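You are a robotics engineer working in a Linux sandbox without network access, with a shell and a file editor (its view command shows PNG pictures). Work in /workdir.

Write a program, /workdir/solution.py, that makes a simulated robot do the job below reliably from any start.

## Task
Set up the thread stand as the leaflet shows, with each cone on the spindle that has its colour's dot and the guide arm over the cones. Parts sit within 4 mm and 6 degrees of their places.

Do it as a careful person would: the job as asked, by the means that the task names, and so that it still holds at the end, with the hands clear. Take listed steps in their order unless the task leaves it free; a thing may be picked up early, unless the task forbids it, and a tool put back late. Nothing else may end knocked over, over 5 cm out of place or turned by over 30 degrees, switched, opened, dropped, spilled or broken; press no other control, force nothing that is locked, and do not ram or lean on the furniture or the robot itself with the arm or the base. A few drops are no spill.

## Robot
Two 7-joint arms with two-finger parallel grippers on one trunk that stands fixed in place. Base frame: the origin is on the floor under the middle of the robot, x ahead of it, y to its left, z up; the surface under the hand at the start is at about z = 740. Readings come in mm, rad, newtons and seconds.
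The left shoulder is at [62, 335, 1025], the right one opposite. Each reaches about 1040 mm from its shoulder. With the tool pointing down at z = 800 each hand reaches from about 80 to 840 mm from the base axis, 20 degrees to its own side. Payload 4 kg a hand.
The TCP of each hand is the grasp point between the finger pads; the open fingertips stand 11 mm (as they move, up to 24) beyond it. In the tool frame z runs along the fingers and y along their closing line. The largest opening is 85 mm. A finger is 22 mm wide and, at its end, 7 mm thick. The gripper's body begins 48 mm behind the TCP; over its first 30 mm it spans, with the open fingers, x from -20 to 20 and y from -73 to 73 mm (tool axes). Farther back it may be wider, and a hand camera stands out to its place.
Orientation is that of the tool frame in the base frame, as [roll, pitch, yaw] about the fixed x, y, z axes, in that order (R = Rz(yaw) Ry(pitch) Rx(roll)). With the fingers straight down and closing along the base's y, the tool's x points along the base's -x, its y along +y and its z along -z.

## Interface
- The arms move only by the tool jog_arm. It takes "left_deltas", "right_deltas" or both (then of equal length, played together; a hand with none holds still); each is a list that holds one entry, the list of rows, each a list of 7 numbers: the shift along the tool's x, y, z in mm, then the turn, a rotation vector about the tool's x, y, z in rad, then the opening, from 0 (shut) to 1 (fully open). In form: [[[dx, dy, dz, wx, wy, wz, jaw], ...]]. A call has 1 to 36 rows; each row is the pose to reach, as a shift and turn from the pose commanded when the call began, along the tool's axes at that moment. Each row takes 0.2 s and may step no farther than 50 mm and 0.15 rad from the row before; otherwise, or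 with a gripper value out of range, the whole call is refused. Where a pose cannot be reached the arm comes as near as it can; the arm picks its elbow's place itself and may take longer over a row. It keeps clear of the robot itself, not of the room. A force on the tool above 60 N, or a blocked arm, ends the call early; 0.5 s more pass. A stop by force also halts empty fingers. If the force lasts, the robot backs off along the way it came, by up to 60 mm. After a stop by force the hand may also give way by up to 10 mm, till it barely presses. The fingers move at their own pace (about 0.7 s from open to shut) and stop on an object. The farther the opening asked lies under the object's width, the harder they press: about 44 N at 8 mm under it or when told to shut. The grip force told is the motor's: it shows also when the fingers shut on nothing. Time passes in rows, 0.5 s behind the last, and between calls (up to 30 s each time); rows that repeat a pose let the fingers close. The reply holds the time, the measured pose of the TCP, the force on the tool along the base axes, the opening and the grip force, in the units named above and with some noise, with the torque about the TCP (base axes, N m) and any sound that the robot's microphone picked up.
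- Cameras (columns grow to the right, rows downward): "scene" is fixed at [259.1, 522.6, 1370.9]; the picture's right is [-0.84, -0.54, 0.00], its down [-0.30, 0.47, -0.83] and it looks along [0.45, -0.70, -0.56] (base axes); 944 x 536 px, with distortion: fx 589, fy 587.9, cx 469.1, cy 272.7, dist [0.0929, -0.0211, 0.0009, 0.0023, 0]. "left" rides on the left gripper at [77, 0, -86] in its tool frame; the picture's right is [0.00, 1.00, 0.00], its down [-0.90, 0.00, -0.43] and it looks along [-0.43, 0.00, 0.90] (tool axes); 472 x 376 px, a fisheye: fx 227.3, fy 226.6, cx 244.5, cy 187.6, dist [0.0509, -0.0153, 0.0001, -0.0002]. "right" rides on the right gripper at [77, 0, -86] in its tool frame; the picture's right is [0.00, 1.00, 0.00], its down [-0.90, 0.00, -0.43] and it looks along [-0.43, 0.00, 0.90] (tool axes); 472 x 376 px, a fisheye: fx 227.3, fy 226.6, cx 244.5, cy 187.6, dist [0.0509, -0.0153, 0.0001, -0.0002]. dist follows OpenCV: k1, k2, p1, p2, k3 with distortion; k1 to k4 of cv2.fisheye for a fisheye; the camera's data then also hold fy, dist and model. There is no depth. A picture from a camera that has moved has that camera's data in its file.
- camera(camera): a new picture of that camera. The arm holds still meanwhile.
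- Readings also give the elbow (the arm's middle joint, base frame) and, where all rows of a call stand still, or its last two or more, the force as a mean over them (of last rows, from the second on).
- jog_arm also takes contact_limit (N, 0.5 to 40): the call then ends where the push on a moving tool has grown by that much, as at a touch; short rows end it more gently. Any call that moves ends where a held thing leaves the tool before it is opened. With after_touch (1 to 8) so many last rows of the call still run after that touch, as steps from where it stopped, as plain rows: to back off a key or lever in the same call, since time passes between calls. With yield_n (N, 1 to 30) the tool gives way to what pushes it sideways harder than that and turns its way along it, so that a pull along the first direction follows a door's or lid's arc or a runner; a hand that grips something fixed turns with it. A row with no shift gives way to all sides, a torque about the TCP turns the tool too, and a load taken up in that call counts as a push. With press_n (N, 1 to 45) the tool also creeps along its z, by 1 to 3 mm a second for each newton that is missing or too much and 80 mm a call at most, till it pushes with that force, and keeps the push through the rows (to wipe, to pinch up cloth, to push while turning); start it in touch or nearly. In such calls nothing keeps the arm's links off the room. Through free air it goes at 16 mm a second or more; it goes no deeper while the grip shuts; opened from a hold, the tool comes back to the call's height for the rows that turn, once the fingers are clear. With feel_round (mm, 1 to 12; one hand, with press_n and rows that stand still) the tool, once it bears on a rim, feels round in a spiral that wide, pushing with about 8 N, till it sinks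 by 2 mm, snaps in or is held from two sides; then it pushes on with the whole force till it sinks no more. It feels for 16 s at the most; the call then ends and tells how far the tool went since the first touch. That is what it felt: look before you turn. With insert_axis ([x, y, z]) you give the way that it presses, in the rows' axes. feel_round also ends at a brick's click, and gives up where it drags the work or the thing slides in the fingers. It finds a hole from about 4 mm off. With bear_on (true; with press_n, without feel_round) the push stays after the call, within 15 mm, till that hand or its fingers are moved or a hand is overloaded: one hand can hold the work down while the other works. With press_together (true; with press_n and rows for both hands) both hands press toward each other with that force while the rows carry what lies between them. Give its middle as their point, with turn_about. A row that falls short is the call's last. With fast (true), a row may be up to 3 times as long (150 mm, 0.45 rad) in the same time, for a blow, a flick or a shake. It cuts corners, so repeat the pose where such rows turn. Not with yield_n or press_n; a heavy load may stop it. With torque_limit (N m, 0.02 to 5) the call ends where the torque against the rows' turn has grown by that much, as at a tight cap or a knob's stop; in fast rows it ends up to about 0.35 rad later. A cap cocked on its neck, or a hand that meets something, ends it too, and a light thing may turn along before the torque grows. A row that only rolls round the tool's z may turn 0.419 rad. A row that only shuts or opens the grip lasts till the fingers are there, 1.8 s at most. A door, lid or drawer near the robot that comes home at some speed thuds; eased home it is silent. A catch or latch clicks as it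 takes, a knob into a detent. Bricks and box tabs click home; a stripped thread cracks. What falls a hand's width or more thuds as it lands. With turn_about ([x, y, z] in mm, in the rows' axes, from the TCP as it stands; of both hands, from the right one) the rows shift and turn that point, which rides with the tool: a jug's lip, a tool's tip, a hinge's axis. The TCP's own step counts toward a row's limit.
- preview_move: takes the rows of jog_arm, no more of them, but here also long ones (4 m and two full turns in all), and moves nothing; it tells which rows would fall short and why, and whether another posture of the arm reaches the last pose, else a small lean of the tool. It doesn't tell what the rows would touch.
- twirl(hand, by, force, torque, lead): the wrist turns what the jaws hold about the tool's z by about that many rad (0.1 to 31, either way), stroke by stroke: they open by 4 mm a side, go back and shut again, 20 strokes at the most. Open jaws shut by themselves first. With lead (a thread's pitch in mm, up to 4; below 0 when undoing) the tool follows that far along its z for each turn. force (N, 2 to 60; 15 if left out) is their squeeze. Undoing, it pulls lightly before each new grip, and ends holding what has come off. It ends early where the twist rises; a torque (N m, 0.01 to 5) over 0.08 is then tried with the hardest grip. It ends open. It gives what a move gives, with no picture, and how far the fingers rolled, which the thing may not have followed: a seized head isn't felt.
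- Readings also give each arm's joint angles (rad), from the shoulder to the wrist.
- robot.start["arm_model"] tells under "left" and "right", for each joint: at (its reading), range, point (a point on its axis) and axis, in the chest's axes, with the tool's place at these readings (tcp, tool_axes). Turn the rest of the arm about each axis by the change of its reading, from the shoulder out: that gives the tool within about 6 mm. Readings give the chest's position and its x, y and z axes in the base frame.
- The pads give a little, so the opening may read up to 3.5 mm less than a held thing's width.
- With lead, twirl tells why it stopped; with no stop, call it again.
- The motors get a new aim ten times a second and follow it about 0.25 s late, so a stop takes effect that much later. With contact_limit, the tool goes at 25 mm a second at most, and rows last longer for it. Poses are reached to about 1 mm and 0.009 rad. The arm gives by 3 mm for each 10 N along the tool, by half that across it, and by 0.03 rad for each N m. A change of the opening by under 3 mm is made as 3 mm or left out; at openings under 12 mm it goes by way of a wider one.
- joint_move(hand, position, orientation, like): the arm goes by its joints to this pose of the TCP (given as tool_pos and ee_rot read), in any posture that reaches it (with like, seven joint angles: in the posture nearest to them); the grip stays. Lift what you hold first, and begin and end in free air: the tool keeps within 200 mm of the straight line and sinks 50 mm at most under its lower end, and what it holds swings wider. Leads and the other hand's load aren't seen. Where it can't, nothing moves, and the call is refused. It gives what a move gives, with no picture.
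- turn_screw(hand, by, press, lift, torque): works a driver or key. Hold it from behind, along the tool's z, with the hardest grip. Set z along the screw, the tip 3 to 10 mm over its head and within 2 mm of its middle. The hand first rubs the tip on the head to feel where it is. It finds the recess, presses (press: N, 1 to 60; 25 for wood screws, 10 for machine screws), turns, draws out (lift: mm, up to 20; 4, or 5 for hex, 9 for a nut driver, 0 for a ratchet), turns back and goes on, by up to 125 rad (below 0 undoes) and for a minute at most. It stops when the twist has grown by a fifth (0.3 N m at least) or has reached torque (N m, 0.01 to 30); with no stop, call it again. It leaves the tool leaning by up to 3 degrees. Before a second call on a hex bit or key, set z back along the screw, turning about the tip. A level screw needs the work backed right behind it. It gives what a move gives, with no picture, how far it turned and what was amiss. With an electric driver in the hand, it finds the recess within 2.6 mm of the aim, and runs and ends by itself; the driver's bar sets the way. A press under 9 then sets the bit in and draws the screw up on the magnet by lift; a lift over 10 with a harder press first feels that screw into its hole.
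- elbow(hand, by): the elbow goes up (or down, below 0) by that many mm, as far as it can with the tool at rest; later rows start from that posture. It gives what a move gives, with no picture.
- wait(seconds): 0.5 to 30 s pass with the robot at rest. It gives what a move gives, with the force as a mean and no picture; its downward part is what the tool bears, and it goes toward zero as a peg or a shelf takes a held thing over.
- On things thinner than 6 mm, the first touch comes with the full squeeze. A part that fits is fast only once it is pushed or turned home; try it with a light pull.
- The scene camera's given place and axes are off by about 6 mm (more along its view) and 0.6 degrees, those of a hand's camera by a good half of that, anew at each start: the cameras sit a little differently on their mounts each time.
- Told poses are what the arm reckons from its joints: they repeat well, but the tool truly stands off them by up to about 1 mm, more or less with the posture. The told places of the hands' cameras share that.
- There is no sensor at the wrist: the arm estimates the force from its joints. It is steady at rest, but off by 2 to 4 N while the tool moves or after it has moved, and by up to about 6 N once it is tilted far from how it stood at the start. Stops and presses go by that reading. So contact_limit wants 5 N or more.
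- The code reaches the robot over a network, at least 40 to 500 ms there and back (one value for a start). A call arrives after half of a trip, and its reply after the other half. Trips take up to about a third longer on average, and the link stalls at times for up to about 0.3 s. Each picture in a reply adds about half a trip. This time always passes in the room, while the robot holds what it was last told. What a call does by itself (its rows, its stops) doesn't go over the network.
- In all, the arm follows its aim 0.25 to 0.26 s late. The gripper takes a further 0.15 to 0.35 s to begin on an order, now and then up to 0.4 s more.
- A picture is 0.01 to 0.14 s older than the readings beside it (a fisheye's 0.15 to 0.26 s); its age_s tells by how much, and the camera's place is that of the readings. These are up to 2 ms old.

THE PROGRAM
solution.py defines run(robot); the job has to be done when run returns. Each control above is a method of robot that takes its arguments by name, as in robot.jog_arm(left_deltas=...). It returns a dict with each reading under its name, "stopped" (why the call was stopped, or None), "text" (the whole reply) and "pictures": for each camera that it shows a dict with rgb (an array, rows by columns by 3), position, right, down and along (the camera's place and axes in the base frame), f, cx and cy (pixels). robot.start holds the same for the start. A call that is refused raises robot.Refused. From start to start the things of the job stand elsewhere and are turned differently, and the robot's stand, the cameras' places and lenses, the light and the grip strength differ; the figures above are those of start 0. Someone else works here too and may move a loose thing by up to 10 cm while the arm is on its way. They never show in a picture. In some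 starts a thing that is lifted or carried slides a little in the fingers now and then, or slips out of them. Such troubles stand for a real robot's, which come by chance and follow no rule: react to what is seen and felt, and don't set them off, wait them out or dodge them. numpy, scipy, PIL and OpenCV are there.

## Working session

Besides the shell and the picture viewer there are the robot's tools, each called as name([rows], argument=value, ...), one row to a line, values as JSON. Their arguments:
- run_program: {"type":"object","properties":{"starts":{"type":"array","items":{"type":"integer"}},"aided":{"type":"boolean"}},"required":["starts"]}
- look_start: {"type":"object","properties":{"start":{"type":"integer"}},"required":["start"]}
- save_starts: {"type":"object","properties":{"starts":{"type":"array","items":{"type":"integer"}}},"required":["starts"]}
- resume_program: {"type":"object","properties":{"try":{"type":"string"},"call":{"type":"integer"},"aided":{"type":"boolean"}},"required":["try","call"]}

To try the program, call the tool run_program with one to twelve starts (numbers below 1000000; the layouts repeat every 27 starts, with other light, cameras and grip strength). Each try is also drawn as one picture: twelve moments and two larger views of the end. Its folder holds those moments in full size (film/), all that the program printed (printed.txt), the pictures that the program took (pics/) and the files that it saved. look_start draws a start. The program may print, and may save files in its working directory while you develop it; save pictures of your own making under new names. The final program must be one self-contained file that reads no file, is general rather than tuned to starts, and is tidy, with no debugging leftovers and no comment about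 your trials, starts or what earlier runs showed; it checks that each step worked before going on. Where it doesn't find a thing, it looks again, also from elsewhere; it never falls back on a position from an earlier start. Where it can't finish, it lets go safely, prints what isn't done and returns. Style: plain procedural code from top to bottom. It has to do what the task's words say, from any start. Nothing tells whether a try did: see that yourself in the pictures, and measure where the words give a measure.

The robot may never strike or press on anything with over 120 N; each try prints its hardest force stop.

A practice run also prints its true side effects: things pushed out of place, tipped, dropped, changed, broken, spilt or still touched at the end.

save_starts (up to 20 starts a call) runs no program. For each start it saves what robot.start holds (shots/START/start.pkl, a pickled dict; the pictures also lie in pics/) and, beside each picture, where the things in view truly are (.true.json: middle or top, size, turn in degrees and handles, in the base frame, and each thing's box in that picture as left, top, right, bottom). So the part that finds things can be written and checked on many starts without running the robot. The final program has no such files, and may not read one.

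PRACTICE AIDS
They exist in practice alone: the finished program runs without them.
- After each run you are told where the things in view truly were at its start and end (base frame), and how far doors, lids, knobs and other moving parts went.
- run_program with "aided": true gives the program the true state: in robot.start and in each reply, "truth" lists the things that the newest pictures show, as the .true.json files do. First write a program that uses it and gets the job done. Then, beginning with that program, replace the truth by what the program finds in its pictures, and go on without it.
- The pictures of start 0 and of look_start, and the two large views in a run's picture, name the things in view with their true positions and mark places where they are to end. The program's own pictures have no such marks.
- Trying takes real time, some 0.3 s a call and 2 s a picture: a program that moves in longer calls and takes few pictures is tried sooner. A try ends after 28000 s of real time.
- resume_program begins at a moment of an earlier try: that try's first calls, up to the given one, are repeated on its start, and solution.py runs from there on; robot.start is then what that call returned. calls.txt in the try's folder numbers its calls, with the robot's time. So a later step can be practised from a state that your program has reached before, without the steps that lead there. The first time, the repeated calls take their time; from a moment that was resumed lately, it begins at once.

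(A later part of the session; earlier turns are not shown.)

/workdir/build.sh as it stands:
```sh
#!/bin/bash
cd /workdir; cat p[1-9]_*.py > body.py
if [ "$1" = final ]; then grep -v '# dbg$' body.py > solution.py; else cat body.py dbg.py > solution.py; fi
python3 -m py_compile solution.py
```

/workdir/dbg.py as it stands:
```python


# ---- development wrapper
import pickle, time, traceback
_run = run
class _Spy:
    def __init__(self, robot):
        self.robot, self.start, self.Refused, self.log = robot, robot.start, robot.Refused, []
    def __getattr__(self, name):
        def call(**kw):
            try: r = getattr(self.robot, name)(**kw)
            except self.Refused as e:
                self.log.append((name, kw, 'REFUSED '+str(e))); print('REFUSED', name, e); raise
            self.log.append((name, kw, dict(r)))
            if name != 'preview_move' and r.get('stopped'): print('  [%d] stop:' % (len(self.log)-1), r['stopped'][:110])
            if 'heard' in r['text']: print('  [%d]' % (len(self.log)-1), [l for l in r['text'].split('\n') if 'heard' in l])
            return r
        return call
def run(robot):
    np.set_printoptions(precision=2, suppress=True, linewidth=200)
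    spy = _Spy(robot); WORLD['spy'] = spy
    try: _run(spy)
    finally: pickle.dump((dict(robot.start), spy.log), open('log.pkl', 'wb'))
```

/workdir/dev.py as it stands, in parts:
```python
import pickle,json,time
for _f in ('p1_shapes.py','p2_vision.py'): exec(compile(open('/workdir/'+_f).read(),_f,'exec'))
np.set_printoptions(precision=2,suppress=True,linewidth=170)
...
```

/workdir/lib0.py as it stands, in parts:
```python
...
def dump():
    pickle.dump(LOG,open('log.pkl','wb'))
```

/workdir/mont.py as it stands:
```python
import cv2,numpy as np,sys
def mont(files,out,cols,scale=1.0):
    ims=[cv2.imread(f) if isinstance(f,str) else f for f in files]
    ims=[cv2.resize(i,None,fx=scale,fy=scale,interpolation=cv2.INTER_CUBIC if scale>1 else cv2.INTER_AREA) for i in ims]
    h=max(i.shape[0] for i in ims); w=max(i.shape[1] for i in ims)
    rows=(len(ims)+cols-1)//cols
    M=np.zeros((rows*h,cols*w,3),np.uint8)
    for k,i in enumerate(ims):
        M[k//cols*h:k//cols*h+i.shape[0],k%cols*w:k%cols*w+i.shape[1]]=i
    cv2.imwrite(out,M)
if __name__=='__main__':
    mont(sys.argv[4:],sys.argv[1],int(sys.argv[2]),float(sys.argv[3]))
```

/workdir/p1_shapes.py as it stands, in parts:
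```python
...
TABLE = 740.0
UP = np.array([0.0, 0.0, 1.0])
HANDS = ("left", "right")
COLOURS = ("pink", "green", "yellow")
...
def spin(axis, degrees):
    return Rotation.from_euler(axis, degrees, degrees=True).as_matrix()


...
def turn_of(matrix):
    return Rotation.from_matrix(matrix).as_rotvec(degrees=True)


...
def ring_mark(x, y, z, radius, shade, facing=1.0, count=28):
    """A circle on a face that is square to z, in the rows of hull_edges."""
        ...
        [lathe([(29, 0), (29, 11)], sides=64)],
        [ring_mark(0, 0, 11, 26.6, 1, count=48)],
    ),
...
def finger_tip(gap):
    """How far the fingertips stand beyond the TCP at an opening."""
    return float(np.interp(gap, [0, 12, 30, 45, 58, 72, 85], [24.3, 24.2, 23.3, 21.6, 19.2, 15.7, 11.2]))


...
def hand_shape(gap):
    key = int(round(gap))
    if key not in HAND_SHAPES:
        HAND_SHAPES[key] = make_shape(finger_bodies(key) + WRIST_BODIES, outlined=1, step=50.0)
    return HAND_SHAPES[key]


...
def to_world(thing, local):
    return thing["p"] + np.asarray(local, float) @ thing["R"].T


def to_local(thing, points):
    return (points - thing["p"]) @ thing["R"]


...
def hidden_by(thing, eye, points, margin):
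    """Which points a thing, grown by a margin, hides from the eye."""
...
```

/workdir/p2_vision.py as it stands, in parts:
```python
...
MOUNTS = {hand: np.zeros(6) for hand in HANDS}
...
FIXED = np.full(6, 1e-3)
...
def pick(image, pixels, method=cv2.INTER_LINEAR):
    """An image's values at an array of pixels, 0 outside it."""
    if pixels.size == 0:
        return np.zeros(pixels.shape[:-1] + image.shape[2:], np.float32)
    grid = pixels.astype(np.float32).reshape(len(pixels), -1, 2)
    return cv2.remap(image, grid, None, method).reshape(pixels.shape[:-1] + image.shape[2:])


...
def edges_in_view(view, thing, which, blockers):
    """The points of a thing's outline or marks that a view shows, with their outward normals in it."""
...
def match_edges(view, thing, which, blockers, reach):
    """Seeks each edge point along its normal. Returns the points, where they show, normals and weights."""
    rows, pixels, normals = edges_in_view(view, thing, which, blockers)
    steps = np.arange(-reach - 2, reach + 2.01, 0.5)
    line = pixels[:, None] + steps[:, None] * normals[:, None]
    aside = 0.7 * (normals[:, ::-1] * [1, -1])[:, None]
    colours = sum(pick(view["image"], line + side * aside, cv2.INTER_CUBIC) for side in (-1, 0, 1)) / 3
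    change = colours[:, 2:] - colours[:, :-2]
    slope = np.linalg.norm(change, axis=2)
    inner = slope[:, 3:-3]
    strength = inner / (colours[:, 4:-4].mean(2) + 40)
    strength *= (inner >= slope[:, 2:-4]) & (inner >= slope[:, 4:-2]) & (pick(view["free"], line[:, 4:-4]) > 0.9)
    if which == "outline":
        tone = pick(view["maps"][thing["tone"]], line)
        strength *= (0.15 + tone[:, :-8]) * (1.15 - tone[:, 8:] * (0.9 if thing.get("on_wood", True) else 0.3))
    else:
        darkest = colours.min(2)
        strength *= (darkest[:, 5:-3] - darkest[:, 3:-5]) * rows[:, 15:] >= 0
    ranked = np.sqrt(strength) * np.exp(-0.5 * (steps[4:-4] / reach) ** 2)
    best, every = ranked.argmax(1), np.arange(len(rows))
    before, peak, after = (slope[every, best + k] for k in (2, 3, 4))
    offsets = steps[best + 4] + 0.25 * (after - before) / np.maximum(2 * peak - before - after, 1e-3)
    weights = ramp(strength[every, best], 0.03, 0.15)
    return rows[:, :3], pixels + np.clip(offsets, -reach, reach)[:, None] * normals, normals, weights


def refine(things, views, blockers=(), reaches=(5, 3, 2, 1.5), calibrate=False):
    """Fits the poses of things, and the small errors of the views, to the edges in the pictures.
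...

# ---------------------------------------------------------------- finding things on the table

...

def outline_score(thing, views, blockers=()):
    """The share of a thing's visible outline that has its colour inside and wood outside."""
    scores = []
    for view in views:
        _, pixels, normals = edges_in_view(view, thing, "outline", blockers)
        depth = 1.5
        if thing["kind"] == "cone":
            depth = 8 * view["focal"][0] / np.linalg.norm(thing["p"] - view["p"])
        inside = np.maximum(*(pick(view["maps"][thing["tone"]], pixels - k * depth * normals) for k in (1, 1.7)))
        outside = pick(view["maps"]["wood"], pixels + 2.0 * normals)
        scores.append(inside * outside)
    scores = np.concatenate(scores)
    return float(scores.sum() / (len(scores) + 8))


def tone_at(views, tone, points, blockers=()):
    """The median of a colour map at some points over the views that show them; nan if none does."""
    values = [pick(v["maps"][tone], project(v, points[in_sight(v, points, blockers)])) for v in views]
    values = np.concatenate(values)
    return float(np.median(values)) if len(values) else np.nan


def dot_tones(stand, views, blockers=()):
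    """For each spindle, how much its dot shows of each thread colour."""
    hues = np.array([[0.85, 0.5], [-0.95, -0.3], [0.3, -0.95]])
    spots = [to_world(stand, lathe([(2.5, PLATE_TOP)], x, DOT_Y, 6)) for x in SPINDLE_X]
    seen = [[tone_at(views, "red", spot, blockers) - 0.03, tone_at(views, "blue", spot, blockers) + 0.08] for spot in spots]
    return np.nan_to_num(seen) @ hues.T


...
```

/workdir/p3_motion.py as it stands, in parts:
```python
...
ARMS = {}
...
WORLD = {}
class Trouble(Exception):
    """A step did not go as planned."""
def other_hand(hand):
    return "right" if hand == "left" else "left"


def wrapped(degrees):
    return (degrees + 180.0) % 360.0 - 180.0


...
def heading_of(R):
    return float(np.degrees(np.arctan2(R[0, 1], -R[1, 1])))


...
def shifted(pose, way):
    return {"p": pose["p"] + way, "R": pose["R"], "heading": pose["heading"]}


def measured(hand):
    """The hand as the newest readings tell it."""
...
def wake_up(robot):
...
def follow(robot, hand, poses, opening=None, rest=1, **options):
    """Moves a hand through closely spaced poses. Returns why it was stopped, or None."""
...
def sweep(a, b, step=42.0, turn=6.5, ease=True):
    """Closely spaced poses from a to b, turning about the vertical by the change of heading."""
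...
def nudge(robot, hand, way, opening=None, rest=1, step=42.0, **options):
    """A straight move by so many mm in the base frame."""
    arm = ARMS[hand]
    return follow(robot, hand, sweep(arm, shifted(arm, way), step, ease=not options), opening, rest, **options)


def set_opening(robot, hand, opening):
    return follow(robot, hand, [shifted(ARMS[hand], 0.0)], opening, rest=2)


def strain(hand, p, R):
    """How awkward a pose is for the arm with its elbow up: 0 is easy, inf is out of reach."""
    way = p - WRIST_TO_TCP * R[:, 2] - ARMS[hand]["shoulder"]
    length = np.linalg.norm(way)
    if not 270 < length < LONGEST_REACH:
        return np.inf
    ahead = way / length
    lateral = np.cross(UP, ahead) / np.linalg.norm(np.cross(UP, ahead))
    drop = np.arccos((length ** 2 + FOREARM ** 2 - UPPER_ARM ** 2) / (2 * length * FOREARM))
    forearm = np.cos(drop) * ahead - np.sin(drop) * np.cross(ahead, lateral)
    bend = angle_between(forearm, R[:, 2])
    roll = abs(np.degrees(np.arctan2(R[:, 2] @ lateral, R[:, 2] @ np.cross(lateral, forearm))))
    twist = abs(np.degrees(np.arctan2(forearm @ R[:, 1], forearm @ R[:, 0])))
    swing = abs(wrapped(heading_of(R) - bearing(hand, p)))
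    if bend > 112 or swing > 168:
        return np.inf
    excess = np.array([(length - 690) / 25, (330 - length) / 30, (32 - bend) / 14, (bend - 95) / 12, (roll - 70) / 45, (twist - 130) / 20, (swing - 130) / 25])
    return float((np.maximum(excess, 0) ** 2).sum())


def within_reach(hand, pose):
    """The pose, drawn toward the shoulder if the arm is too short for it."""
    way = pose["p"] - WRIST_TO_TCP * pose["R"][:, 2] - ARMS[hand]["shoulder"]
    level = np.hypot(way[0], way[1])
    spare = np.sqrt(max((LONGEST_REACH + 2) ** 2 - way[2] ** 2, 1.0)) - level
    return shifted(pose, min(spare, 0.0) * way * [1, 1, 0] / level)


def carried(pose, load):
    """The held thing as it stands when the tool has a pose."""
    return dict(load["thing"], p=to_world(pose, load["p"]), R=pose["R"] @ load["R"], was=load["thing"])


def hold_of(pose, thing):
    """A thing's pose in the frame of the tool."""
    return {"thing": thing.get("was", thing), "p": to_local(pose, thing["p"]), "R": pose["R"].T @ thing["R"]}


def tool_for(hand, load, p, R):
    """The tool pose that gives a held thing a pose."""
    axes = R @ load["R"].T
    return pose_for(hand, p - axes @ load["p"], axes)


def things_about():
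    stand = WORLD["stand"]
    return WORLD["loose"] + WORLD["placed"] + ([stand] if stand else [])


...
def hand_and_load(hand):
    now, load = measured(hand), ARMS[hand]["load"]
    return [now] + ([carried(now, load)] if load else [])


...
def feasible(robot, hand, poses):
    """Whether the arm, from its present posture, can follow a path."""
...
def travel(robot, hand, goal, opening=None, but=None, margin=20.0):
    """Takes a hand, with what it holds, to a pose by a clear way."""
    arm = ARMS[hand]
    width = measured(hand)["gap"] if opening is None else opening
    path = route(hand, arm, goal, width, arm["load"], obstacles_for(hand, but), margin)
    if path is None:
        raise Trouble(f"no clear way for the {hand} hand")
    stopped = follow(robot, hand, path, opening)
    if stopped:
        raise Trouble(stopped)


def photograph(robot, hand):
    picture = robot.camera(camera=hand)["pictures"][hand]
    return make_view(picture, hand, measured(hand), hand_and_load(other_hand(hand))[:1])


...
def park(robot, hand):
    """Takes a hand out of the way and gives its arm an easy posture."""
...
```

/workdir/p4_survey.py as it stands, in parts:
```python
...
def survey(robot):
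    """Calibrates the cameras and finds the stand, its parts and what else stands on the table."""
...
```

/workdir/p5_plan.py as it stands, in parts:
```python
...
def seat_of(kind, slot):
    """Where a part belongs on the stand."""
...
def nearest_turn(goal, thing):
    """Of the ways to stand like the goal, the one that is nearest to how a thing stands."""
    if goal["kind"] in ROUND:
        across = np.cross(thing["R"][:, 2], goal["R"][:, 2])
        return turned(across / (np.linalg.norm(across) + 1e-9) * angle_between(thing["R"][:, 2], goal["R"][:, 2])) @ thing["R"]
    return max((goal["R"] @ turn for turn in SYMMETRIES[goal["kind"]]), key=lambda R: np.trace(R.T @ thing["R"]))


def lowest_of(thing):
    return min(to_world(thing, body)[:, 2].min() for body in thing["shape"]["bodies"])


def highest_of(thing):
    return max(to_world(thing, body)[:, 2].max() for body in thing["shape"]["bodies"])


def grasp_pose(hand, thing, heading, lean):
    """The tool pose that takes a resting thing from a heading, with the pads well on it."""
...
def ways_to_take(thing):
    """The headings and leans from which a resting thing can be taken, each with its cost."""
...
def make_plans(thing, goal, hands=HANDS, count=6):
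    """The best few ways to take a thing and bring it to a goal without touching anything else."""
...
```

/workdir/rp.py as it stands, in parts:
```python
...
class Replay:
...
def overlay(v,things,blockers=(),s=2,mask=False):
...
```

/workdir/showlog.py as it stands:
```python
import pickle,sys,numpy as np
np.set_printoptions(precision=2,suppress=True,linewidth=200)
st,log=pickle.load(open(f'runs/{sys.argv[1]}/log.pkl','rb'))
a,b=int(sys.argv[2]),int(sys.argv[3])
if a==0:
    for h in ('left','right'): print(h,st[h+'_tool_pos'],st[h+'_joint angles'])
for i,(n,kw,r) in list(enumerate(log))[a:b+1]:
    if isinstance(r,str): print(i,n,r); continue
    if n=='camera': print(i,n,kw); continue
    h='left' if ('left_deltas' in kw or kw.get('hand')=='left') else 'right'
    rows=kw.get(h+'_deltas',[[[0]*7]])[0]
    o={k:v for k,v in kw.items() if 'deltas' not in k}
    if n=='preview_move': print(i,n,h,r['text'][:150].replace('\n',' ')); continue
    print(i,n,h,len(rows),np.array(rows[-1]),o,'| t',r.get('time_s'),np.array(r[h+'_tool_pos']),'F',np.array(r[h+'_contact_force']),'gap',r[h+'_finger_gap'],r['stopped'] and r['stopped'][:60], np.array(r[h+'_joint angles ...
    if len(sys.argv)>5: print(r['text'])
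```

```bash
cd /workdir && python3 - <<'EOF'
s=open('p3_motion.py').read()
s=s.replace('''    return float((np.maximum(excess, 0) ** 2).sum())''','''    return float((np.maximum(excess, 0) ** 2).sum() + (swing / 200) ** 2 + ((length - 520) / 350) ** 2)''')
s=s.replace('''def set_opening(robot''','''def settle_at(robot, hand, pose, tolerance=0.5):
    """Corrects the commanded pose till the measured one is at a nearby pose."""
    arm = ARMS[hand]
    for _ in range(3):
        now = measured(hand)
        way, turn = pose["p"] - now["p"], pose["R"] @ now["R"].T
        if np.linalg.norm(way[:2]) < tolerance and abs(way[2]) < 1.5 and np.linalg.norm(turn_of(turn)) < 0.4:
            return
        goal = {"p": arm["p"] + way, "R": turn @ arm["R"], "heading": arm["heading"] + wrapped(heading_of(turn @ arm["R"]) - arm["heading"])}
        insist(follow(robot, hand, sweep(arm, goal, 15.0, 3.0), rest=2))


def insist(stopped):
    if stopped:
        raise Trouble(stopped)


def set_opening(robot''')
s=s.replace('''    stopped = follow(robot, hand, path, opening)
    if stopped:
        raise Trouble(stopped)
''','''    insist(follow(robot, hand, path, opening, rest=2))
''')
open('p3_motion.py','w').write(s)

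s=open('p2_vision.py').read()
a=s.index('def outline_score'); b=s.index('def tone_at')
s=s[:a]+'''def outline_tones(thing, views, blockers):
    """Along a thing's visible outline: its own colour inside, wood inside and wood outside."""
    tones = []
    for view in views:
        _, pixels, normals = edges_in_view(view, thing, "outline", blockers)
        depth = 1.5
        if thing["kind"] == "cone":
            depth = 8 * view["focal"][0] / np.linalg.norm(thing["p"] - view["p"])
        inside = [pixels - k * depth * normals for k in (1, 1.7)]
        own = np.maximum(*(pick(view["maps"][thing["tone"]], spots) for spots in inside))
        wood = np.minimum(*(pick(view["maps"]["wood"], spots) for spots in inside))
        tones.append([own, wood, pick(view["maps"]["wood"], pixels + 2.0 * normals)])
    return np.hstack(tones)


def outline_score(thing, views, blockers=()):
    """The share of a thing's visible outline that has its colour inside and wood outside."""
    own, _, outside = outline_tones(thing, views, blockers)
    return float((own * outside).sum() / (len(own) + 8))


def vanished(thing, view, blockers):
    """Whether a view shows bare wood where a thing should be."""
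    _, wood, _ = outline_tones(thing, [view], blockers)
    return wood.sum() > 0.45 * (len(wood) + 20)


'''+s[b:]
open('p2_vision.py','w').write(s)
EOF
cat > p6_steps.py <<'EOF'
# ---------------------------------------------------------------- taking a part

SEEN_ON_TABLE = np.array([6.0, 6.0, 0.7, 0.05, 0.05, 5.0])
SEEN_IN_HAND = np.array([3.0, 0.8, 3.0, 0.7, 3.0, 0.7])
SEEN_STAND = np.array([3.0, 3.0, 0.8, 0.08, 0.08, 1.0])


def look(robot, hand):
    """A picture that is trusted as it is, after a check that the loose things in it are still there."""
    view = photograph(robot, hand)
    view["slack"] = FIXED
    blockers = things_about() + hand_and_load(hand)[1:]
    for thing in WORLD["loose"]:
        if vanished(thing, view, blockers):
            raise Trouble(f"a {thing['kind']} has been moved")
    return view


def locate(thing, view):
    """Brings the pose of a resting thing up to date from a close view."""
    seen = dict(thing, slack=SEEN_ON_TABLE, was=thing)
    refine([seen], [view], things_about(), reaches=(8, 5, 3, 2))
    print("   locate", thing["kind"], seen["p"] - thing["p"], round(seen["fit"], 2), seen["support"])  # dbg
    if seen["fit"] < 0.5 or seen["support"] < 15:
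        raise Trouble(f"the {thing['kind']} is not where it was")
    thing.update(p=np.r_[seen["p"][:2], thing["p"][2]], R=spin("z", turn_of(seen["R"] @ thing["R"].T)[2]) @ thing["R"])


def regrasp_pose(plan, thing):
    """The planned grasp on a thing whose pose is now known better."""
    heading = plan["heading"]
    if thing["kind"] not in ROUND or abs(thing["R"][2, 2]) < 0.7:
        heading = min((way[0] for way in ways_to_take(thing)), key=lambda h: abs(wrapped(h - heading)))
    return grasp_pose(plan["hand"], thing, heading, plan["lean"])


def pose_above(plan):
    """Where the hand waits over a thing, with its fingertips clear of it."""
    tips = lowest_of(dict(plan["take"], shape=hand_shape(plan["opening"])))
    return shifted(plan["take"], UP * max(highest_of(plan["thing"]) + 22.0 - tips, 30.0))


def held_as_seen(hand):
    """The held thing, ready to be fitted to pictures: it may have slid or swung between the pads."""
    now = measured(hand)
    pivot = {"p": to_world(now, [0.0, 0.0, finger_tip(now["gap"]) - 6.0]), "R": now["R"]}
    return dict(carried(now, ARMS[hand]["load"]), slack=SEEN_IN_HAND, pivot=pivot, on_wood=False)


def take(robot, plan):
    """Picks a thing up from where it rests and learns how it sits in the fingers."""
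    hand, thing = plan["hand"], plan["thing"]
    arm, width = ARMS[hand], GRIPS[thing["kind"]][0]
    travel(robot, hand, pose_above(plan), plan["opening"], margin=25.0)
    locate(thing, look(robot, hand))
    pose = regrasp_pose(plan, thing)
    over = shifted(pose, UP * (arm["p"][2] - pose["p"][2]))
    path = sweep(arm, over, 4.0, 1.5, False) + sweep(over, shifted(pose, 4.0 * UP), 5.0, ease=False)
    insist(follow(robot, hand, path, rest=2, contact_limit=7.0))
    locate(thing, look(robot, hand))
    pose, now = regrasp_pose(plan, thing), measured(hand)
    if np.linalg.norm((pose["p"] - now["p"])[:2]) > 6.0:
        raise Trouble(f"the {thing['kind']} has been moved")
    goal = {"p": arm["p"] + pose["p"] - now["p"], "R": pose["R"], "heading": pose["heading"]}
    insist(follow(robot, hand, sweep(arm, goal, 2.0, 1.0, False), contact_limit=7.0))
    insist(set_opening(robot, hand, max(width - 12.0, 0.0)))
    now = measured(hand)
    print("   gap", now["gap"], WORLD["reply"][hand + "_gripper_force"], now["p"] - pose["p"], WORLD["reply"][hand + "_contact_force"])  # dbg
    if not width - 6.0 < now["gap"] < width + 5.0:
        raise Trouble(f"the fingers did not close on the {thing['kind']}")
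    load = hold_of(now, thing)
    planned = hold_of(pose, thing)
    arm["load"] = dict(planned, p=np.array([load["p"][0], planned["p"][1], load["p"][2]]), gap=now["gap"])
    WORLD["loose"] = [t for t in WORLD["loose"] if t is not thing]
    insist(nudge(robot, hand, 12.0 * UP, rest=2, step=6.0))
    held = held_as_seen(hand)
    refine([held], [look(robot, hand)], things_about())
    keep_hold(hand, held)


def keep_hold(hand, held):
    """Notes how a thing was seen to sit in the fingers."""
    arm, now = ARMS[hand], measured(hand)
    load = hold_of(now, held)
    print("   hold", load["p"] - arm["load"]["p"], turn_of(load["R"] @ arm["load"]["R"].T), round(held["fit"], 2), held["support"], now["gap"])  # dbg
    if now["gap"] < arm["load"]["gap"] - 5.0:
        raise Trouble(f"the {held['kind']} has left the fingers")
    if held["fit"] < 0.4:
        raise Trouble(f"the {held['kind']} has shifted in the fingers")
    arm["load"].update(p=load["p"], R=load["R"])


# ---------------------------------------------------------------- putting a part on the stand


def move_stand(seen):
    """Gives the stand, and the parts on it, the pose in which it was seen."""
    stand = WORLD["stand"]
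    for part in WORLD["placed"]:
        part.update(p=to_world(seen, to_local(stand, part["p"])), R=seen["R"] @ stand["R"].T @ part["R"])
    stand.update(p=seen["p"], R=seen["R"])


def see_stand(views, blockers, reaches=(6, 4, 2.5, 1.5)):
    stand = WORLD["stand"]
    level = spin("z", np.degrees(np.arctan2(stand["R"][1, 0], stand["R"][0, 0])))
    seen = dict(stand, p=np.r_[stand["p"][:2], TABLE], R=level, slack=SEEN_STAND, was=stand)
    refine([seen], views, things_about() + blockers, reaches)
    print("   stand", seen["p"] - stand["p"], turn_of(seen["R"] @ stand["R"].T), round(seen["fit"], 2), seen["support"], seen["doubt"][:3])  # dbg
    if seen["fit"] < 0.6:
        raise Trouble("the stand is not where it was")
    move_stand(seen)


def aim_over(hand, seat, height):
    """The tool pose that holds the load straight over its seat."""
    load = ARMS[hand]["load"]
    held = carried(measured(hand), load)
    return tool_for(hand, load, seat["p"] + height * seat["R"][:, 2], nearest_turn(seat, held))


def line_up(robot, hand, kind, slot, height):
    """Looks at the held part and the stand together and brings the one straight over the other."""
    for _ in range(3):
        view, held = look(robot, hand), held_as_seen(hand)
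        refine([held], [view], things_about(), reaches=(8, 5, 3, 2, 1.5))
        keep_hold(hand, held)
        see_stand([view], [held])
        pose = aim_over(hand, seat_of(kind, slot), height)
        error = np.linalg.norm(pose["p"] - measured(hand)["p"])
        settle_at(robot, hand, pose)
        print("   lined", error, pose["p"] - measured(hand)["p"], turn_of(pose["R"] @ measured(hand)["R"].T))  # dbg
        if error < 3.0:
            return


def height_over(hand, seat):
    return (carried(measured(hand), ARMS[hand]["load"])["p"] - seat["p"])[2]


def lower_onto(robot, hand, seat, spare):
    """Lowers the load toward its seat, slowly where it may touch. Returns how far it is short."""
    arm, depth = ARMS[hand], height_over(hand, seat) - spare
    gone, poses = 0.0, []
    while gone < depth:
        gone = min(gone + (2.0 if gone < 18.0 or gone > depth - 9.0 else 5.0), depth)
        poses.append(shifted(arm, -gone * seat["R"][:, 2]))
    follow(robot, hand, poses, rest=2, contact_limit=7.0)
    print("   lowered", height_over(hand, seat), WORLD["reply"][hand + "_contact_force"])  # dbg
    return height_over(hand, seat) - spare


def let_go(robot, hand, opening):
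    """Opens the fingers and draws the hand up clear of what it held."""
    arm = ARMS[hand]
    thing = carried(measured(hand), arm["load"])
    arm["load"] = None
    set_opening(robot, hand, opening)
    tops = [highest_of(t) for t in things_about() + [thing] if np.linalg.norm((t["p"] - thing["p"])[:2]) < 30]
    tips = lowest_of(dict(measured(hand), shape=hand_shape(opening)))
    goal = within_reach(hand, shifted(arm, UP * max(max(tops) + 25.0 - tips, 30.0)))
    insist(follow(robot, hand, sweep(arm, goal, 20.0), rest=2))
    return thing


def put_on(robot, plan):
    """Puts the held part on its seat and checks that it is there."""
    hand, kind, slot = plan["hand"], plan["thing"]["kind"], plan["goal"]["slot"]
    height, spare = SEATS[kind][1] + 8.0, {"dish": 2.0, "holder": -4.0, "cone": -6.0, "mast": -10.0, "guide": -10.0}[kind]
    load = ARMS[hand]["load"]
    seat = seat_of(kind, slot)
    turn = nearest_turn(seat, carried(plan["leave"], load))
    travel(robot, hand, tool_for(hand, load, seat["p"] + height * UP, turn), margin=15.0)
    for _ in range(3):
        line_up(robot, hand, kind, slot, height)
        seat = seat_of(kind, slot)
        lower_onto(robot, hand, seat, spare)
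        if height_over(hand, seat) < 14.0:
            break
        insist(nudge(robot, hand, UP * (height - height_over(hand, seat)), rest=2, step=10.0))
    else:
        raise Trouble(f"the {kind} does not go on")
    left = let_go(robot, hand, plan["release"])
    part = dict(plan["thing"], p=seat["p"], R=nearest_turn(seat, left), slot=slot)
    view = look(robot, hand)
    see_stand([view], [part])
    seen = dict(part, slack=np.array([2.0, 2.0, 4.0, 0.5, 0.5, 1.0]), on_wood=False)
    refine([seen], [view], things_about())
    print("   placed", to_local(WORLD["stand"], seen["p"]), turn_of(seen["R"] @ part["R"].T), round(seen["fit"], 2), seen["support"])  # dbg
    WORLD["placed"].append(part)


def whole_path(plan):
    """The main poses of a plan, from where the hand is now."""
    hand = plan["hand"]
    above, rise = pose_above(plan), UP * (SEATS[plan["thing"]["kind"]][1] + 20.0)
    stops = [ARMS[hand], above, plan["take"], above, shifted(plan["leave"], rise), plan["leave"]]
    return [within_reach(hand, pose) for a, b in zip(stops, stops[1:]) for pose in sweep(a, b, 120.0, 25.0, False)]


def first_feasible(robot, plans):
    """The best plan that the arm can carry out, with the other hand taken out of its way."""
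    for plan in sorted(plans, key=lambda plan: plan["cost"])[:8]:
        park(robot, other_hand(plan["hand"]))
        if feasible(robot, plan["hand"], whole_path(plan)):
            return plan
    return None


def install_next(robot, kind):
    """Brings one more part of a kind to its place."""
    taken = [part["slot"] for part in WORLD["placed"] if part["kind"] == kind]
    plans = []
    for thing in [t for t in WORLD["loose"] if t["kind"] == kind]:
        if kind == "cone":
            slot = WORLD["colours"].index(thing["tone"])
        else:
            slot = next(slot for slot in (1, 0, 2) if slot not in taken)
        plans += make_plans(thing, seat_of(kind, slot))
    plan = first_feasible(robot, plans)
    if plan is None:
        raise Trouble(f"no way to bring a {kind} to its place")
    print(kind, plan["thing"]["p"], plan["hand"], round(plan["cost"], 1), round(plan["take"]["heading"]), round(plan["leave"]["heading"]), plan["lean"], len(WORLD["spy"].log))  # dbg
    take(robot, plan)
    put_on(robot, plan)


EOF
cat > p9_test.py <<'EOF'
def run(robot):
    wake_up(robot)
    views = survey(robot)
    tones = dot_tones(WORLD["stand"], views, WORLD["loose"])
    order = max(itertools.permutations(range(3)), key=lambda order: tones[range(3), order].sum())
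    WORLD["colours"] = [COLOURS[k] for k in order]
    print(WORLD["colours"], len(WORLD["loose"]))
    try:
        for kind in ("dish",) * 3 + ("holder",) * 3 + ("cone",) * 3 + ("mast", "guide"):
            install_next(robot, kind)
    except Trouble as t:
        print("TROUBLE", t)
        for hand in HANDS: photograph(robot, hand)
        return
    for hand in HANDS:
        park(robot, hand)
EOF
./build.sh
```

```text
(no output)
```

run_program(starts=[4])

```text
start 4: the program ran to its end; ended at 139 s after 63 calls; force stops 0; side effects: cone dish2 is still touched; picture: runs/007_start4/film.png
truly, at the start (base frame, mm): stand base middle [605.0, 43.0, 784.0], turned -76.0 degrees; cone dish middle [569.0, 372.0, 745.0], turned -32.0 degrees; cone holder middle [469.0, 343.0, 761.0], turned 116.0 degrees; cone dish middle [397.0, 90.0, 745.0], turned -154.0 degrees; cone holder middle [604.0, 237.0, 761.0], turned 140.0 degrees; cone dish middle [695.0, 294.0, 745.0], turned -150.0 degrees; cone holder middle [332.0, 182.0, 761.0], turned 122.0 degrees; overlock cone middle [539.0, -163.0, 795.0], turned -84.0 degrees; overlock cone middle [383.0, -23.0, 795.0], turned 34.0 degrees; overlock cone middle [505.0, -381.0, 795.0], turned -102.0 degrees; square mast middle [485.0, 0.0, 746.0], turned 141.0 degrees; guide arm middle [698.0, -326.0, 753.0], turned -115.0 degrees; roll spindle middle [530.0, 450.0, 767.0], turned 90.0 degrees
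truly, at the end (base frame, mm): stand base middle [605.0, 43.0, 784.0], turned -76.0 degrees; cone dish middle [569.0, 372.0, 745.0], turned -32.0 degrees; cone holder middle [469.0, 343.0, 761.0], turned 116.0 degrees; cone dish middle [397.0, 90.0, 745.0], turned -154.0 degrees; cone holder middle [604.0, 237.0, 761.0], turned 140.0 degrees; cone dish middle [592.0, 41.0, 846.0], turned -149.0 degrees; cone holder middle [332.0, 182.0, 761.0], turned 122.0 degrees; overlock cone middle [539.0, -163.0, 795.0], turned -84.0 degrees; overlock cone middle [383.0, -23.0, 795.0], turned 34.0 degrees; overlock cone middle [505.0, -381.0, 795.0], turned -102.0 degrees; square mast middle [485.0, 0.0, 746.0], turned 141.0 degrees; guide arm middle [698.0, -326.0, 753.0], turned -115.0 degrees; thread stand leaflet middle [878.0, 103.0, 873.0], turned -90.0 degrees; folded teal t-shirt middle [436.0, -714.0, 770.0], turned -89.0 degrees; folded teal t-shirt middle [442.0, -708.0, 750.0], turned -91.0 degrees; roll spindle middle [610.0, 450.0, 767.0], turned 90.0 degrees
['yellow', 'green', 'pink'] 11
dish [695.43 295.01 740.07] left 2.8 30 31 18 51
   locate dish [-0.61 -1.85  0.36] 0.96 179
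   locate dish [-0.13  0.03  0.61] 0.91 169
   gap 58.1 32.8 [0.6  0.64 0.47] [-1.1, 1.0, 0.9]
   hold [-1.17  0.66  4.26] [-0.13  0.43 -0.05] 0.61 95 58.1
TROUBLE a mast has been moved
```

```bash
cd /workdir && cat > rv.py <<'EOF'
# rv.py RUN i1 i2 ...: replays a try and draws the fits made on the pictures of these calls
exec(open('/workdir/rp.py').read())
import io,contextlib
name=sys.argv[1]; want=[int(a) for a in sys.argv[2:] if a.isdigit()]; opts=[a for a in sys.argv[2:] if not a.isdigit()]
rb=Replay(name,max(want)+1)
class S: log=[]
WORLD['spy']=S
_ph=photograph; shots={}
def photograph(robot,hand):
    v=_ph(robot,hand); v['i']=robot.i-1
    if v['i'] in want: shots[v['i']]=[v,{id(t):dict(t) for t in things_about()}]
    return v
_rf=refine
def refine(things,views,*a,**k):
    _rf(things,views,*a,**k)
    for v in views:
        if v.get('i') in want and len(views)<3:
            for t in things: shots[v['i']][1][id(t.get('was',t))]=dict(t,was=None)
cache=f'v/cache_{name}.pkl'
_sv=survey
def survey(robot):
    if os.path.exists(cache) and 'fresh' not in opts and robot.i==0:
        i,W,A,M,views=pickle.load(open(cache,'rb'))
        if min(want)>=i:
            WORLD.update(W); ARMS.update(A); MOUNTS.update(M); robot.i=i; return views
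    first=robot.i==0
    views=_sv(robot)
    if first: pickle.dump((robot.i,{k:v for k,v in WORLD.items() if k!='spy'},ARMS,MOUNTS,views),open(cache,'wb'))
    return views
buf=io.StringIO()
try:
    with contextlib.redirect_stdout(buf): run(rb)
except End as e: print(e)
if 'p' in opts: print('\n'.join(buf.getvalue().split('\n')[-25:]))
s=3 if len(want)<=2 else 2
ims=[overlay(shots[i][0],list(shots[i][1].values()) if 'raw' not in opts else [],s=s,mask='m' in opts) for i in want if i in shots]
mont(ims,'v/a.png',min(len(ims),2),1.0 if len(want)==1 else (0.6 if len(want)==2 else 0.8))
EOF
python3 showlog.py 007_start4 50 63; python3 rv.py 007_start4 52 54 58 60 m
```

```text
50 preview_move left every row is in reach
51 jog_arm left 20 [242.94 106.43 236.77   0.08   0.31  -0.52   0.87] {} | t 127.4 [692.9 293.6 793.3] F [-0.9 -0.5  0.7] gap 74.5 None 
52 camera {'camera': 'left'}
53 jog_arm left 9 [-9.41  1.3  24.28  0.    0.    0.    0.87] {'contact_limit': 7.0} | t 129.9 [691.9 291.1 766.6] F [-1.3  0.4  0.2] gap 74.5 None 
54 camera {'camera': 'left'}
55 jog_arm left 3 [-0.48 -0.42  3.39  0.    0.    0.    0.87] {'contact_limit': 7.0} | t 131.1 [692.8 292.5 763.5] F [-1.2  1.1  0.5] gap 74.5 None 
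56 jog_arm left 3 [0.   0.   0.   0.   0.   0.   0.54] {} | t 132.7 [692.8 292.4 763.7] F [-1.1  1.   0.9] gap 58.1 None 
57 jog_arm left 6 [  3.71  -0.   -11.41   0.     0.     0.     0.54] {} | t 134.5 [692.6 292.2 775.8] F [-2.3  1.2 -2. ] gap 58.1 None 
58 camera {'camera': 'left'}
59 jog_arm left 19 [-177.46  167.97 -150.11    0.01   -0.01   -0.02    0.54] {} | t 139.0 [589.9  38.8 863.8] F [-1.8 -0.9 -0.5] gap 58.1 None 
60 camera {'camera': 'left'}
61 camera {'camera': 'left'}
62 camera {'camera': 'right'}
end of log
```

View /workdir/v/a.png

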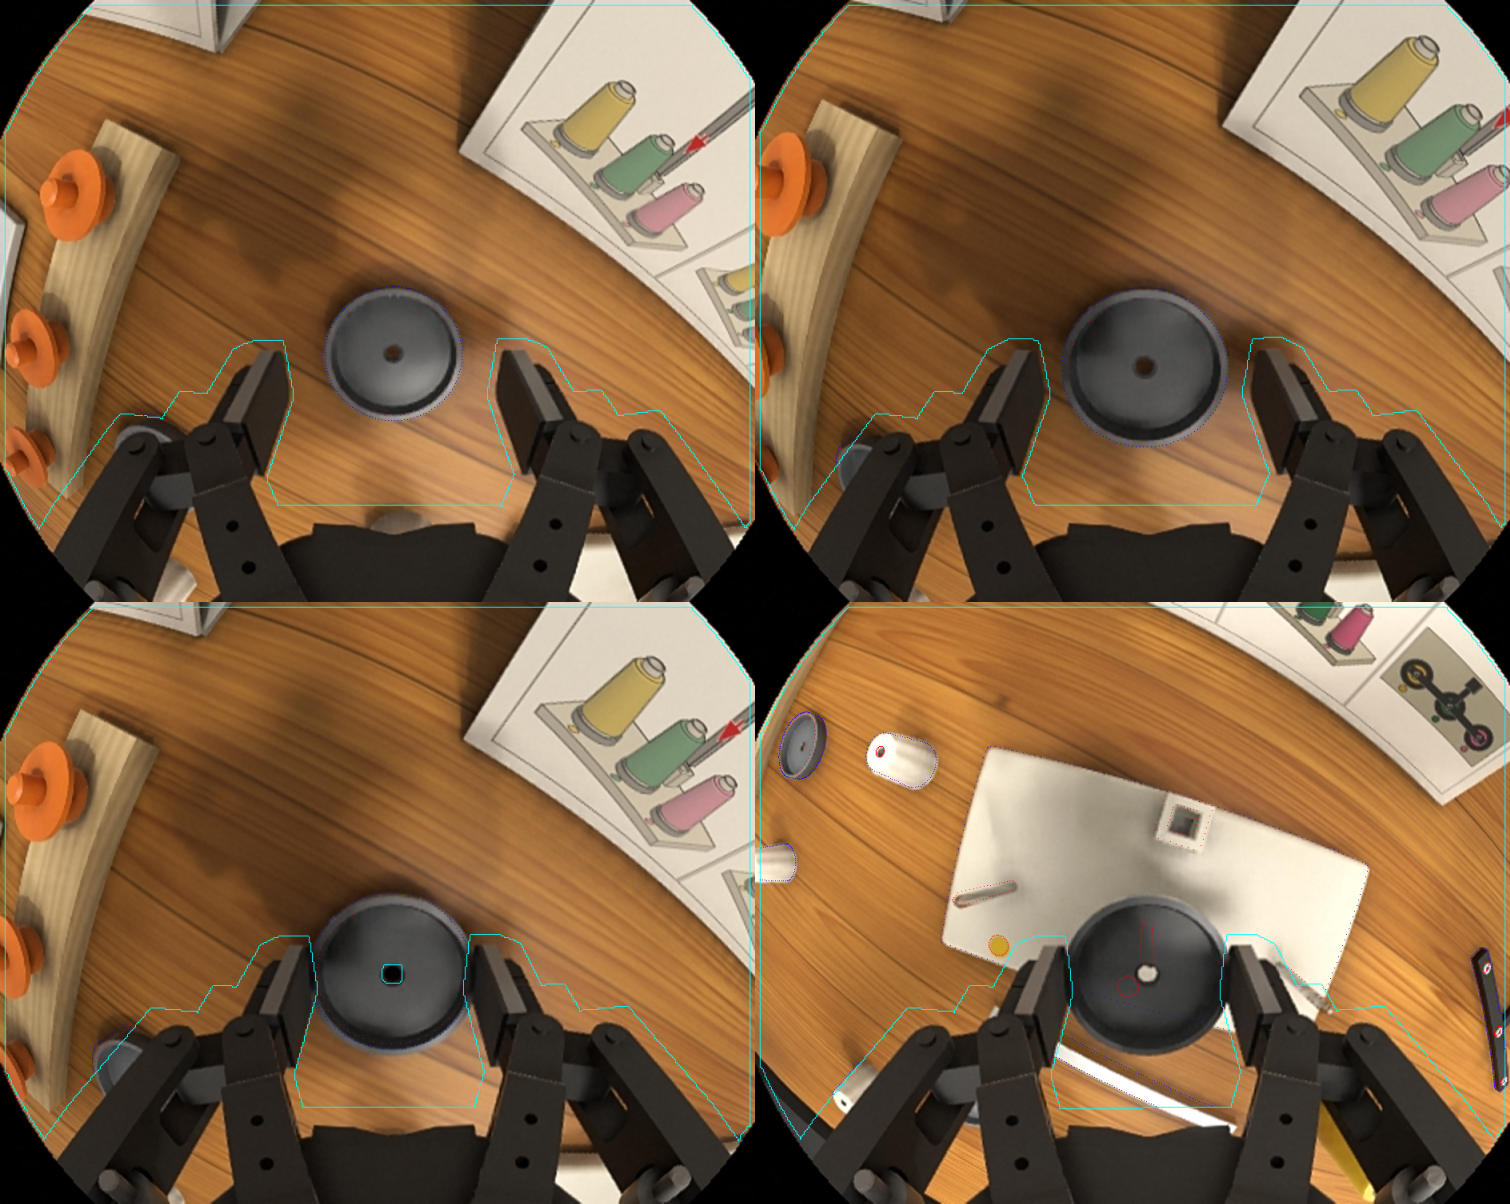

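```bash
cd /workdir && cat >> rv.py <<'EOF'
crop=[o for o in opts if o.startswith('c')]
if crop:
    x0,y0,x1,y1=map(int,crop[0][1:].split(',')); s=max(2,min(8,int(1400/min(len(want),3)/(x1-x0))))
    ims=[overlay(shots[i][0],list(shots[i][1].values()) if 'raw' not in opts else [],s=s)[y0*s:y1*s,x0*s:x1*s] for i in want if i in shots]
    mont(ims,'v/a.png',min(len(ims),3),1.0)
if 'w' in opts:
    for t in things_about(): print(t['kind'],t['tone'],t['p'],t['R'][:,2],round(t['score'],2),round(t['fit'],2))
EOF
python3 rv.py 007_start4 54 58 60 c180,170,320,340 w
```

```text
end of log
cone pink [ 505.12 -381.89  740.33] [-0.  0.  1.] 0.92 0.92
cone green [382.91 -22.22 740.36] [-0. -0.  1.] 0.89 0.88
cone yellow [ 538.81 -163.94  740.51] [0. 0. 1.] 0.89 0.75
guide plain [ 725.88 -338.95  740.57] [ 0. -0.  1.] 0.89 0.98
mast plain [485.5    0.4  745.89] [ 0.  1. -0.] 0.79 0.85
dish plain [569.42 373.06 739.86] [-0.  0.  1.] 0.99 0.85
dish plain [397.56  90.87 740.01] [-0.  0.  1.] 0.96 0.87
holder plain [332.33 182.15 740.11] [-0.  0.  1.] 0.97 0.94
holder plain [604.93 237.44 740.4 ] [0. 0. 1.] 0.97 0.94
holder plain [469.11 343.73 740.27] [0. 0. 1.] 0.98 0.95
stand plain [605.9   43.17 739.73] [-0.  0.  1.] 0.99 0.96
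```

View /workdir/v/a.png

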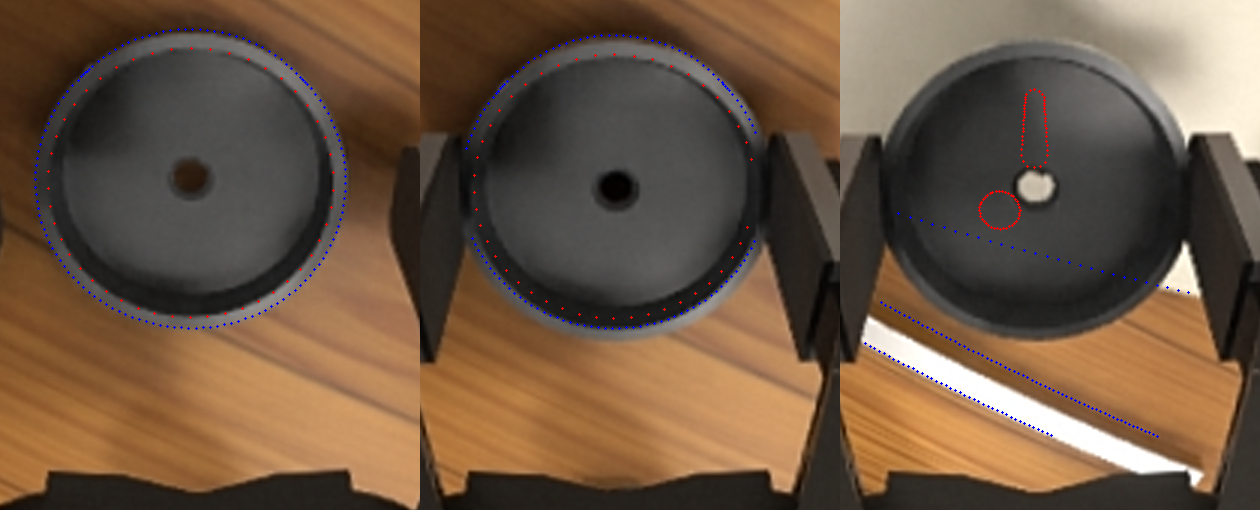

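```bash
cd /workdir && python3 - <<'EOF'
s=open('p2_vision.py').read()
s=s.replace('''        strength *= (0.15 + tone[:, :-8]) * (1.15 - tone[:, 8:] * (0.9 if thing.get("on_wood", True) else 0.3))
''','''        on_wood = pick(view["maps"]["wood"], line[:, -6:]).max(1, keepdims=True)
        strength *= (0.15 + tone[:, :-8]) * (1.15 - tone[:, 8:] * (0.3 + 0.6 * on_wood))
''')
s=s.replace('''    return wood.sum() > 0.45 * (len(wood) + 20)''','''    return wood.sum() > 0.72 * (len(wood) + 12)''')
s=s.replace('''# ---------------------------------------------------------------- finding things''','''def best_fit(thing, views, blockers):
    """A copy of a thing that is fitted to the views, from farther off if the near fit is poor."""
    best = None
    for reaches in ((3, 2, 1.5), (7, 4, 2.5, 1.5), (14, 9, 5, 3, 2, 1.5)):
        trial = dict(thing, was=thing.get("was", thing))
        refine([trial], views, blockers, reaches)
        if best is None or trial["fit"] > best["fit"] + 0.02:
            best = trial
        if best["fit"] > 0.88:
            break
    return best


# ---------------------------------------------------------------- finding things''')
open('p2_vision.py','w').write(s)
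s=open('p1_shapes.py').read()
s=s.replace('''[ring_mark(0, 0, 11, 26.6, 1, count=48)],''','''[ring_mark(0, 0, 11, 26.6, 1, count=48), ring_mark(0, 0, 11, 3.5, 0, count=20) - 10 * np.eye(16)[2]],''')
open('p1_shapes.py','w').write(s)
s=open('p6_steps.py').read()
s=s.replace('''    seen = dict(thing, slack=SEEN_ON_TABLE, was=thing)
    refine([seen], [view], things_about(), reaches=(8, 5, 3, 2))
''','''    seen = best_fit(dict(thing, slack=SEEN_ON_TABLE, was=thing), [view], things_about())
''')
s=s.replace(', pivot=pivot, on_wood=False)',', pivot=pivot)').replace(', on_wood=False)',')')
s=s.replace('''    held = held_as_seen(hand)
    refine([held], [look(robot, hand)], things_about())
    keep_hold(hand, held)
''','''    keep_hold(hand, best_fit(held_as_seen(hand), [look(robot, hand)], things_about()))
''')
s=s.replace('''        view, held = look(robot, hand), held_as_seen(hand)
        refine([held], [view], things_about(), reaches=(8, 5, 3, 2, 1.5))
''','''        view = look(robot, hand)
        held = best_fit(held_as_seen(hand), [view], things_about())
''')
s=s.replace('''def see_stand(views, blockers, reaches=(6, 4, 2.5, 1.5)):''','''def see_stand(views, blockers):''')
s=s.replace('''    refine([seen], views, things_about() + blockers, reaches)
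''','''    seen = best_fit(seen, views, things_about() + blockers)
''')
s=s.replace('''    seen = dict(part, slack=np.array([2.0, 2.0, 4.0, 0.5, 0.5, 1.0]))
    refine([seen], [view], things_about())
''','''    seen = best_fit(dict(part, slack=np.array([2.0, 2.0, 4.0, 0.5, 0.5, 1.0])), [view], things_about())
''')
open('p6_steps.py','w').write(s)
EOF
grep -n "hidden_by(thing, view" p2_vision.py
```

```text
111:        seen &= ~hidden_by(thing, view["p"], view["p"] + 2 * (behind - view["p"]), -0.1)
113:        seen &= ~hidden_by(thing, view["p"], points, -0.5)
```

```bash
cd /workdir && python3 - <<'EOF'
s=open('p2_vision.py').read()
s=s.replace('''    else:
        seen &= ~hidden_by(thing, view["p"], points, -0.5)''','''    elif len(thing["shape"]["bodies"]) > 1:
        seen &= ~hidden_by(thing, view["p"], points, -0.5)''')
open('p2_vision.py','w').write(s)
s=open('p1_shapes.py').read()
s=s.replace('''ring_mark(0, 0, 11, 3.5, 0, count=20) - 10 * np.eye(16)[2]''','''ring_mark(0, 0, 1, 3.5, 0, count=20)''')
open('p1_shapes.py','w').write(s)
EOF
python3 rv.py 007_start4 54 58 60 c180,170,320,340 p fresh; ./build.sh
```

```text
end of log
['yellow', 'green', 'pink'] 11
dish [695.45 295.03 740.13] left 2.8 30 22 18 0
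   locate dish [-0.62 -1.84  0.37] 0.95 195
   locate dish [-0.14  0.05  0.59] 0.91 187
   gap 58.1 32.8 [0.59 0.61 0.41] [-1.1, 1.0, 0.9]
   hold [ 0.67  0.9  -0.59] [-0.05 -0.17 -0.03] 0.91 134 58.1
TROUBLE the arm fell short
```

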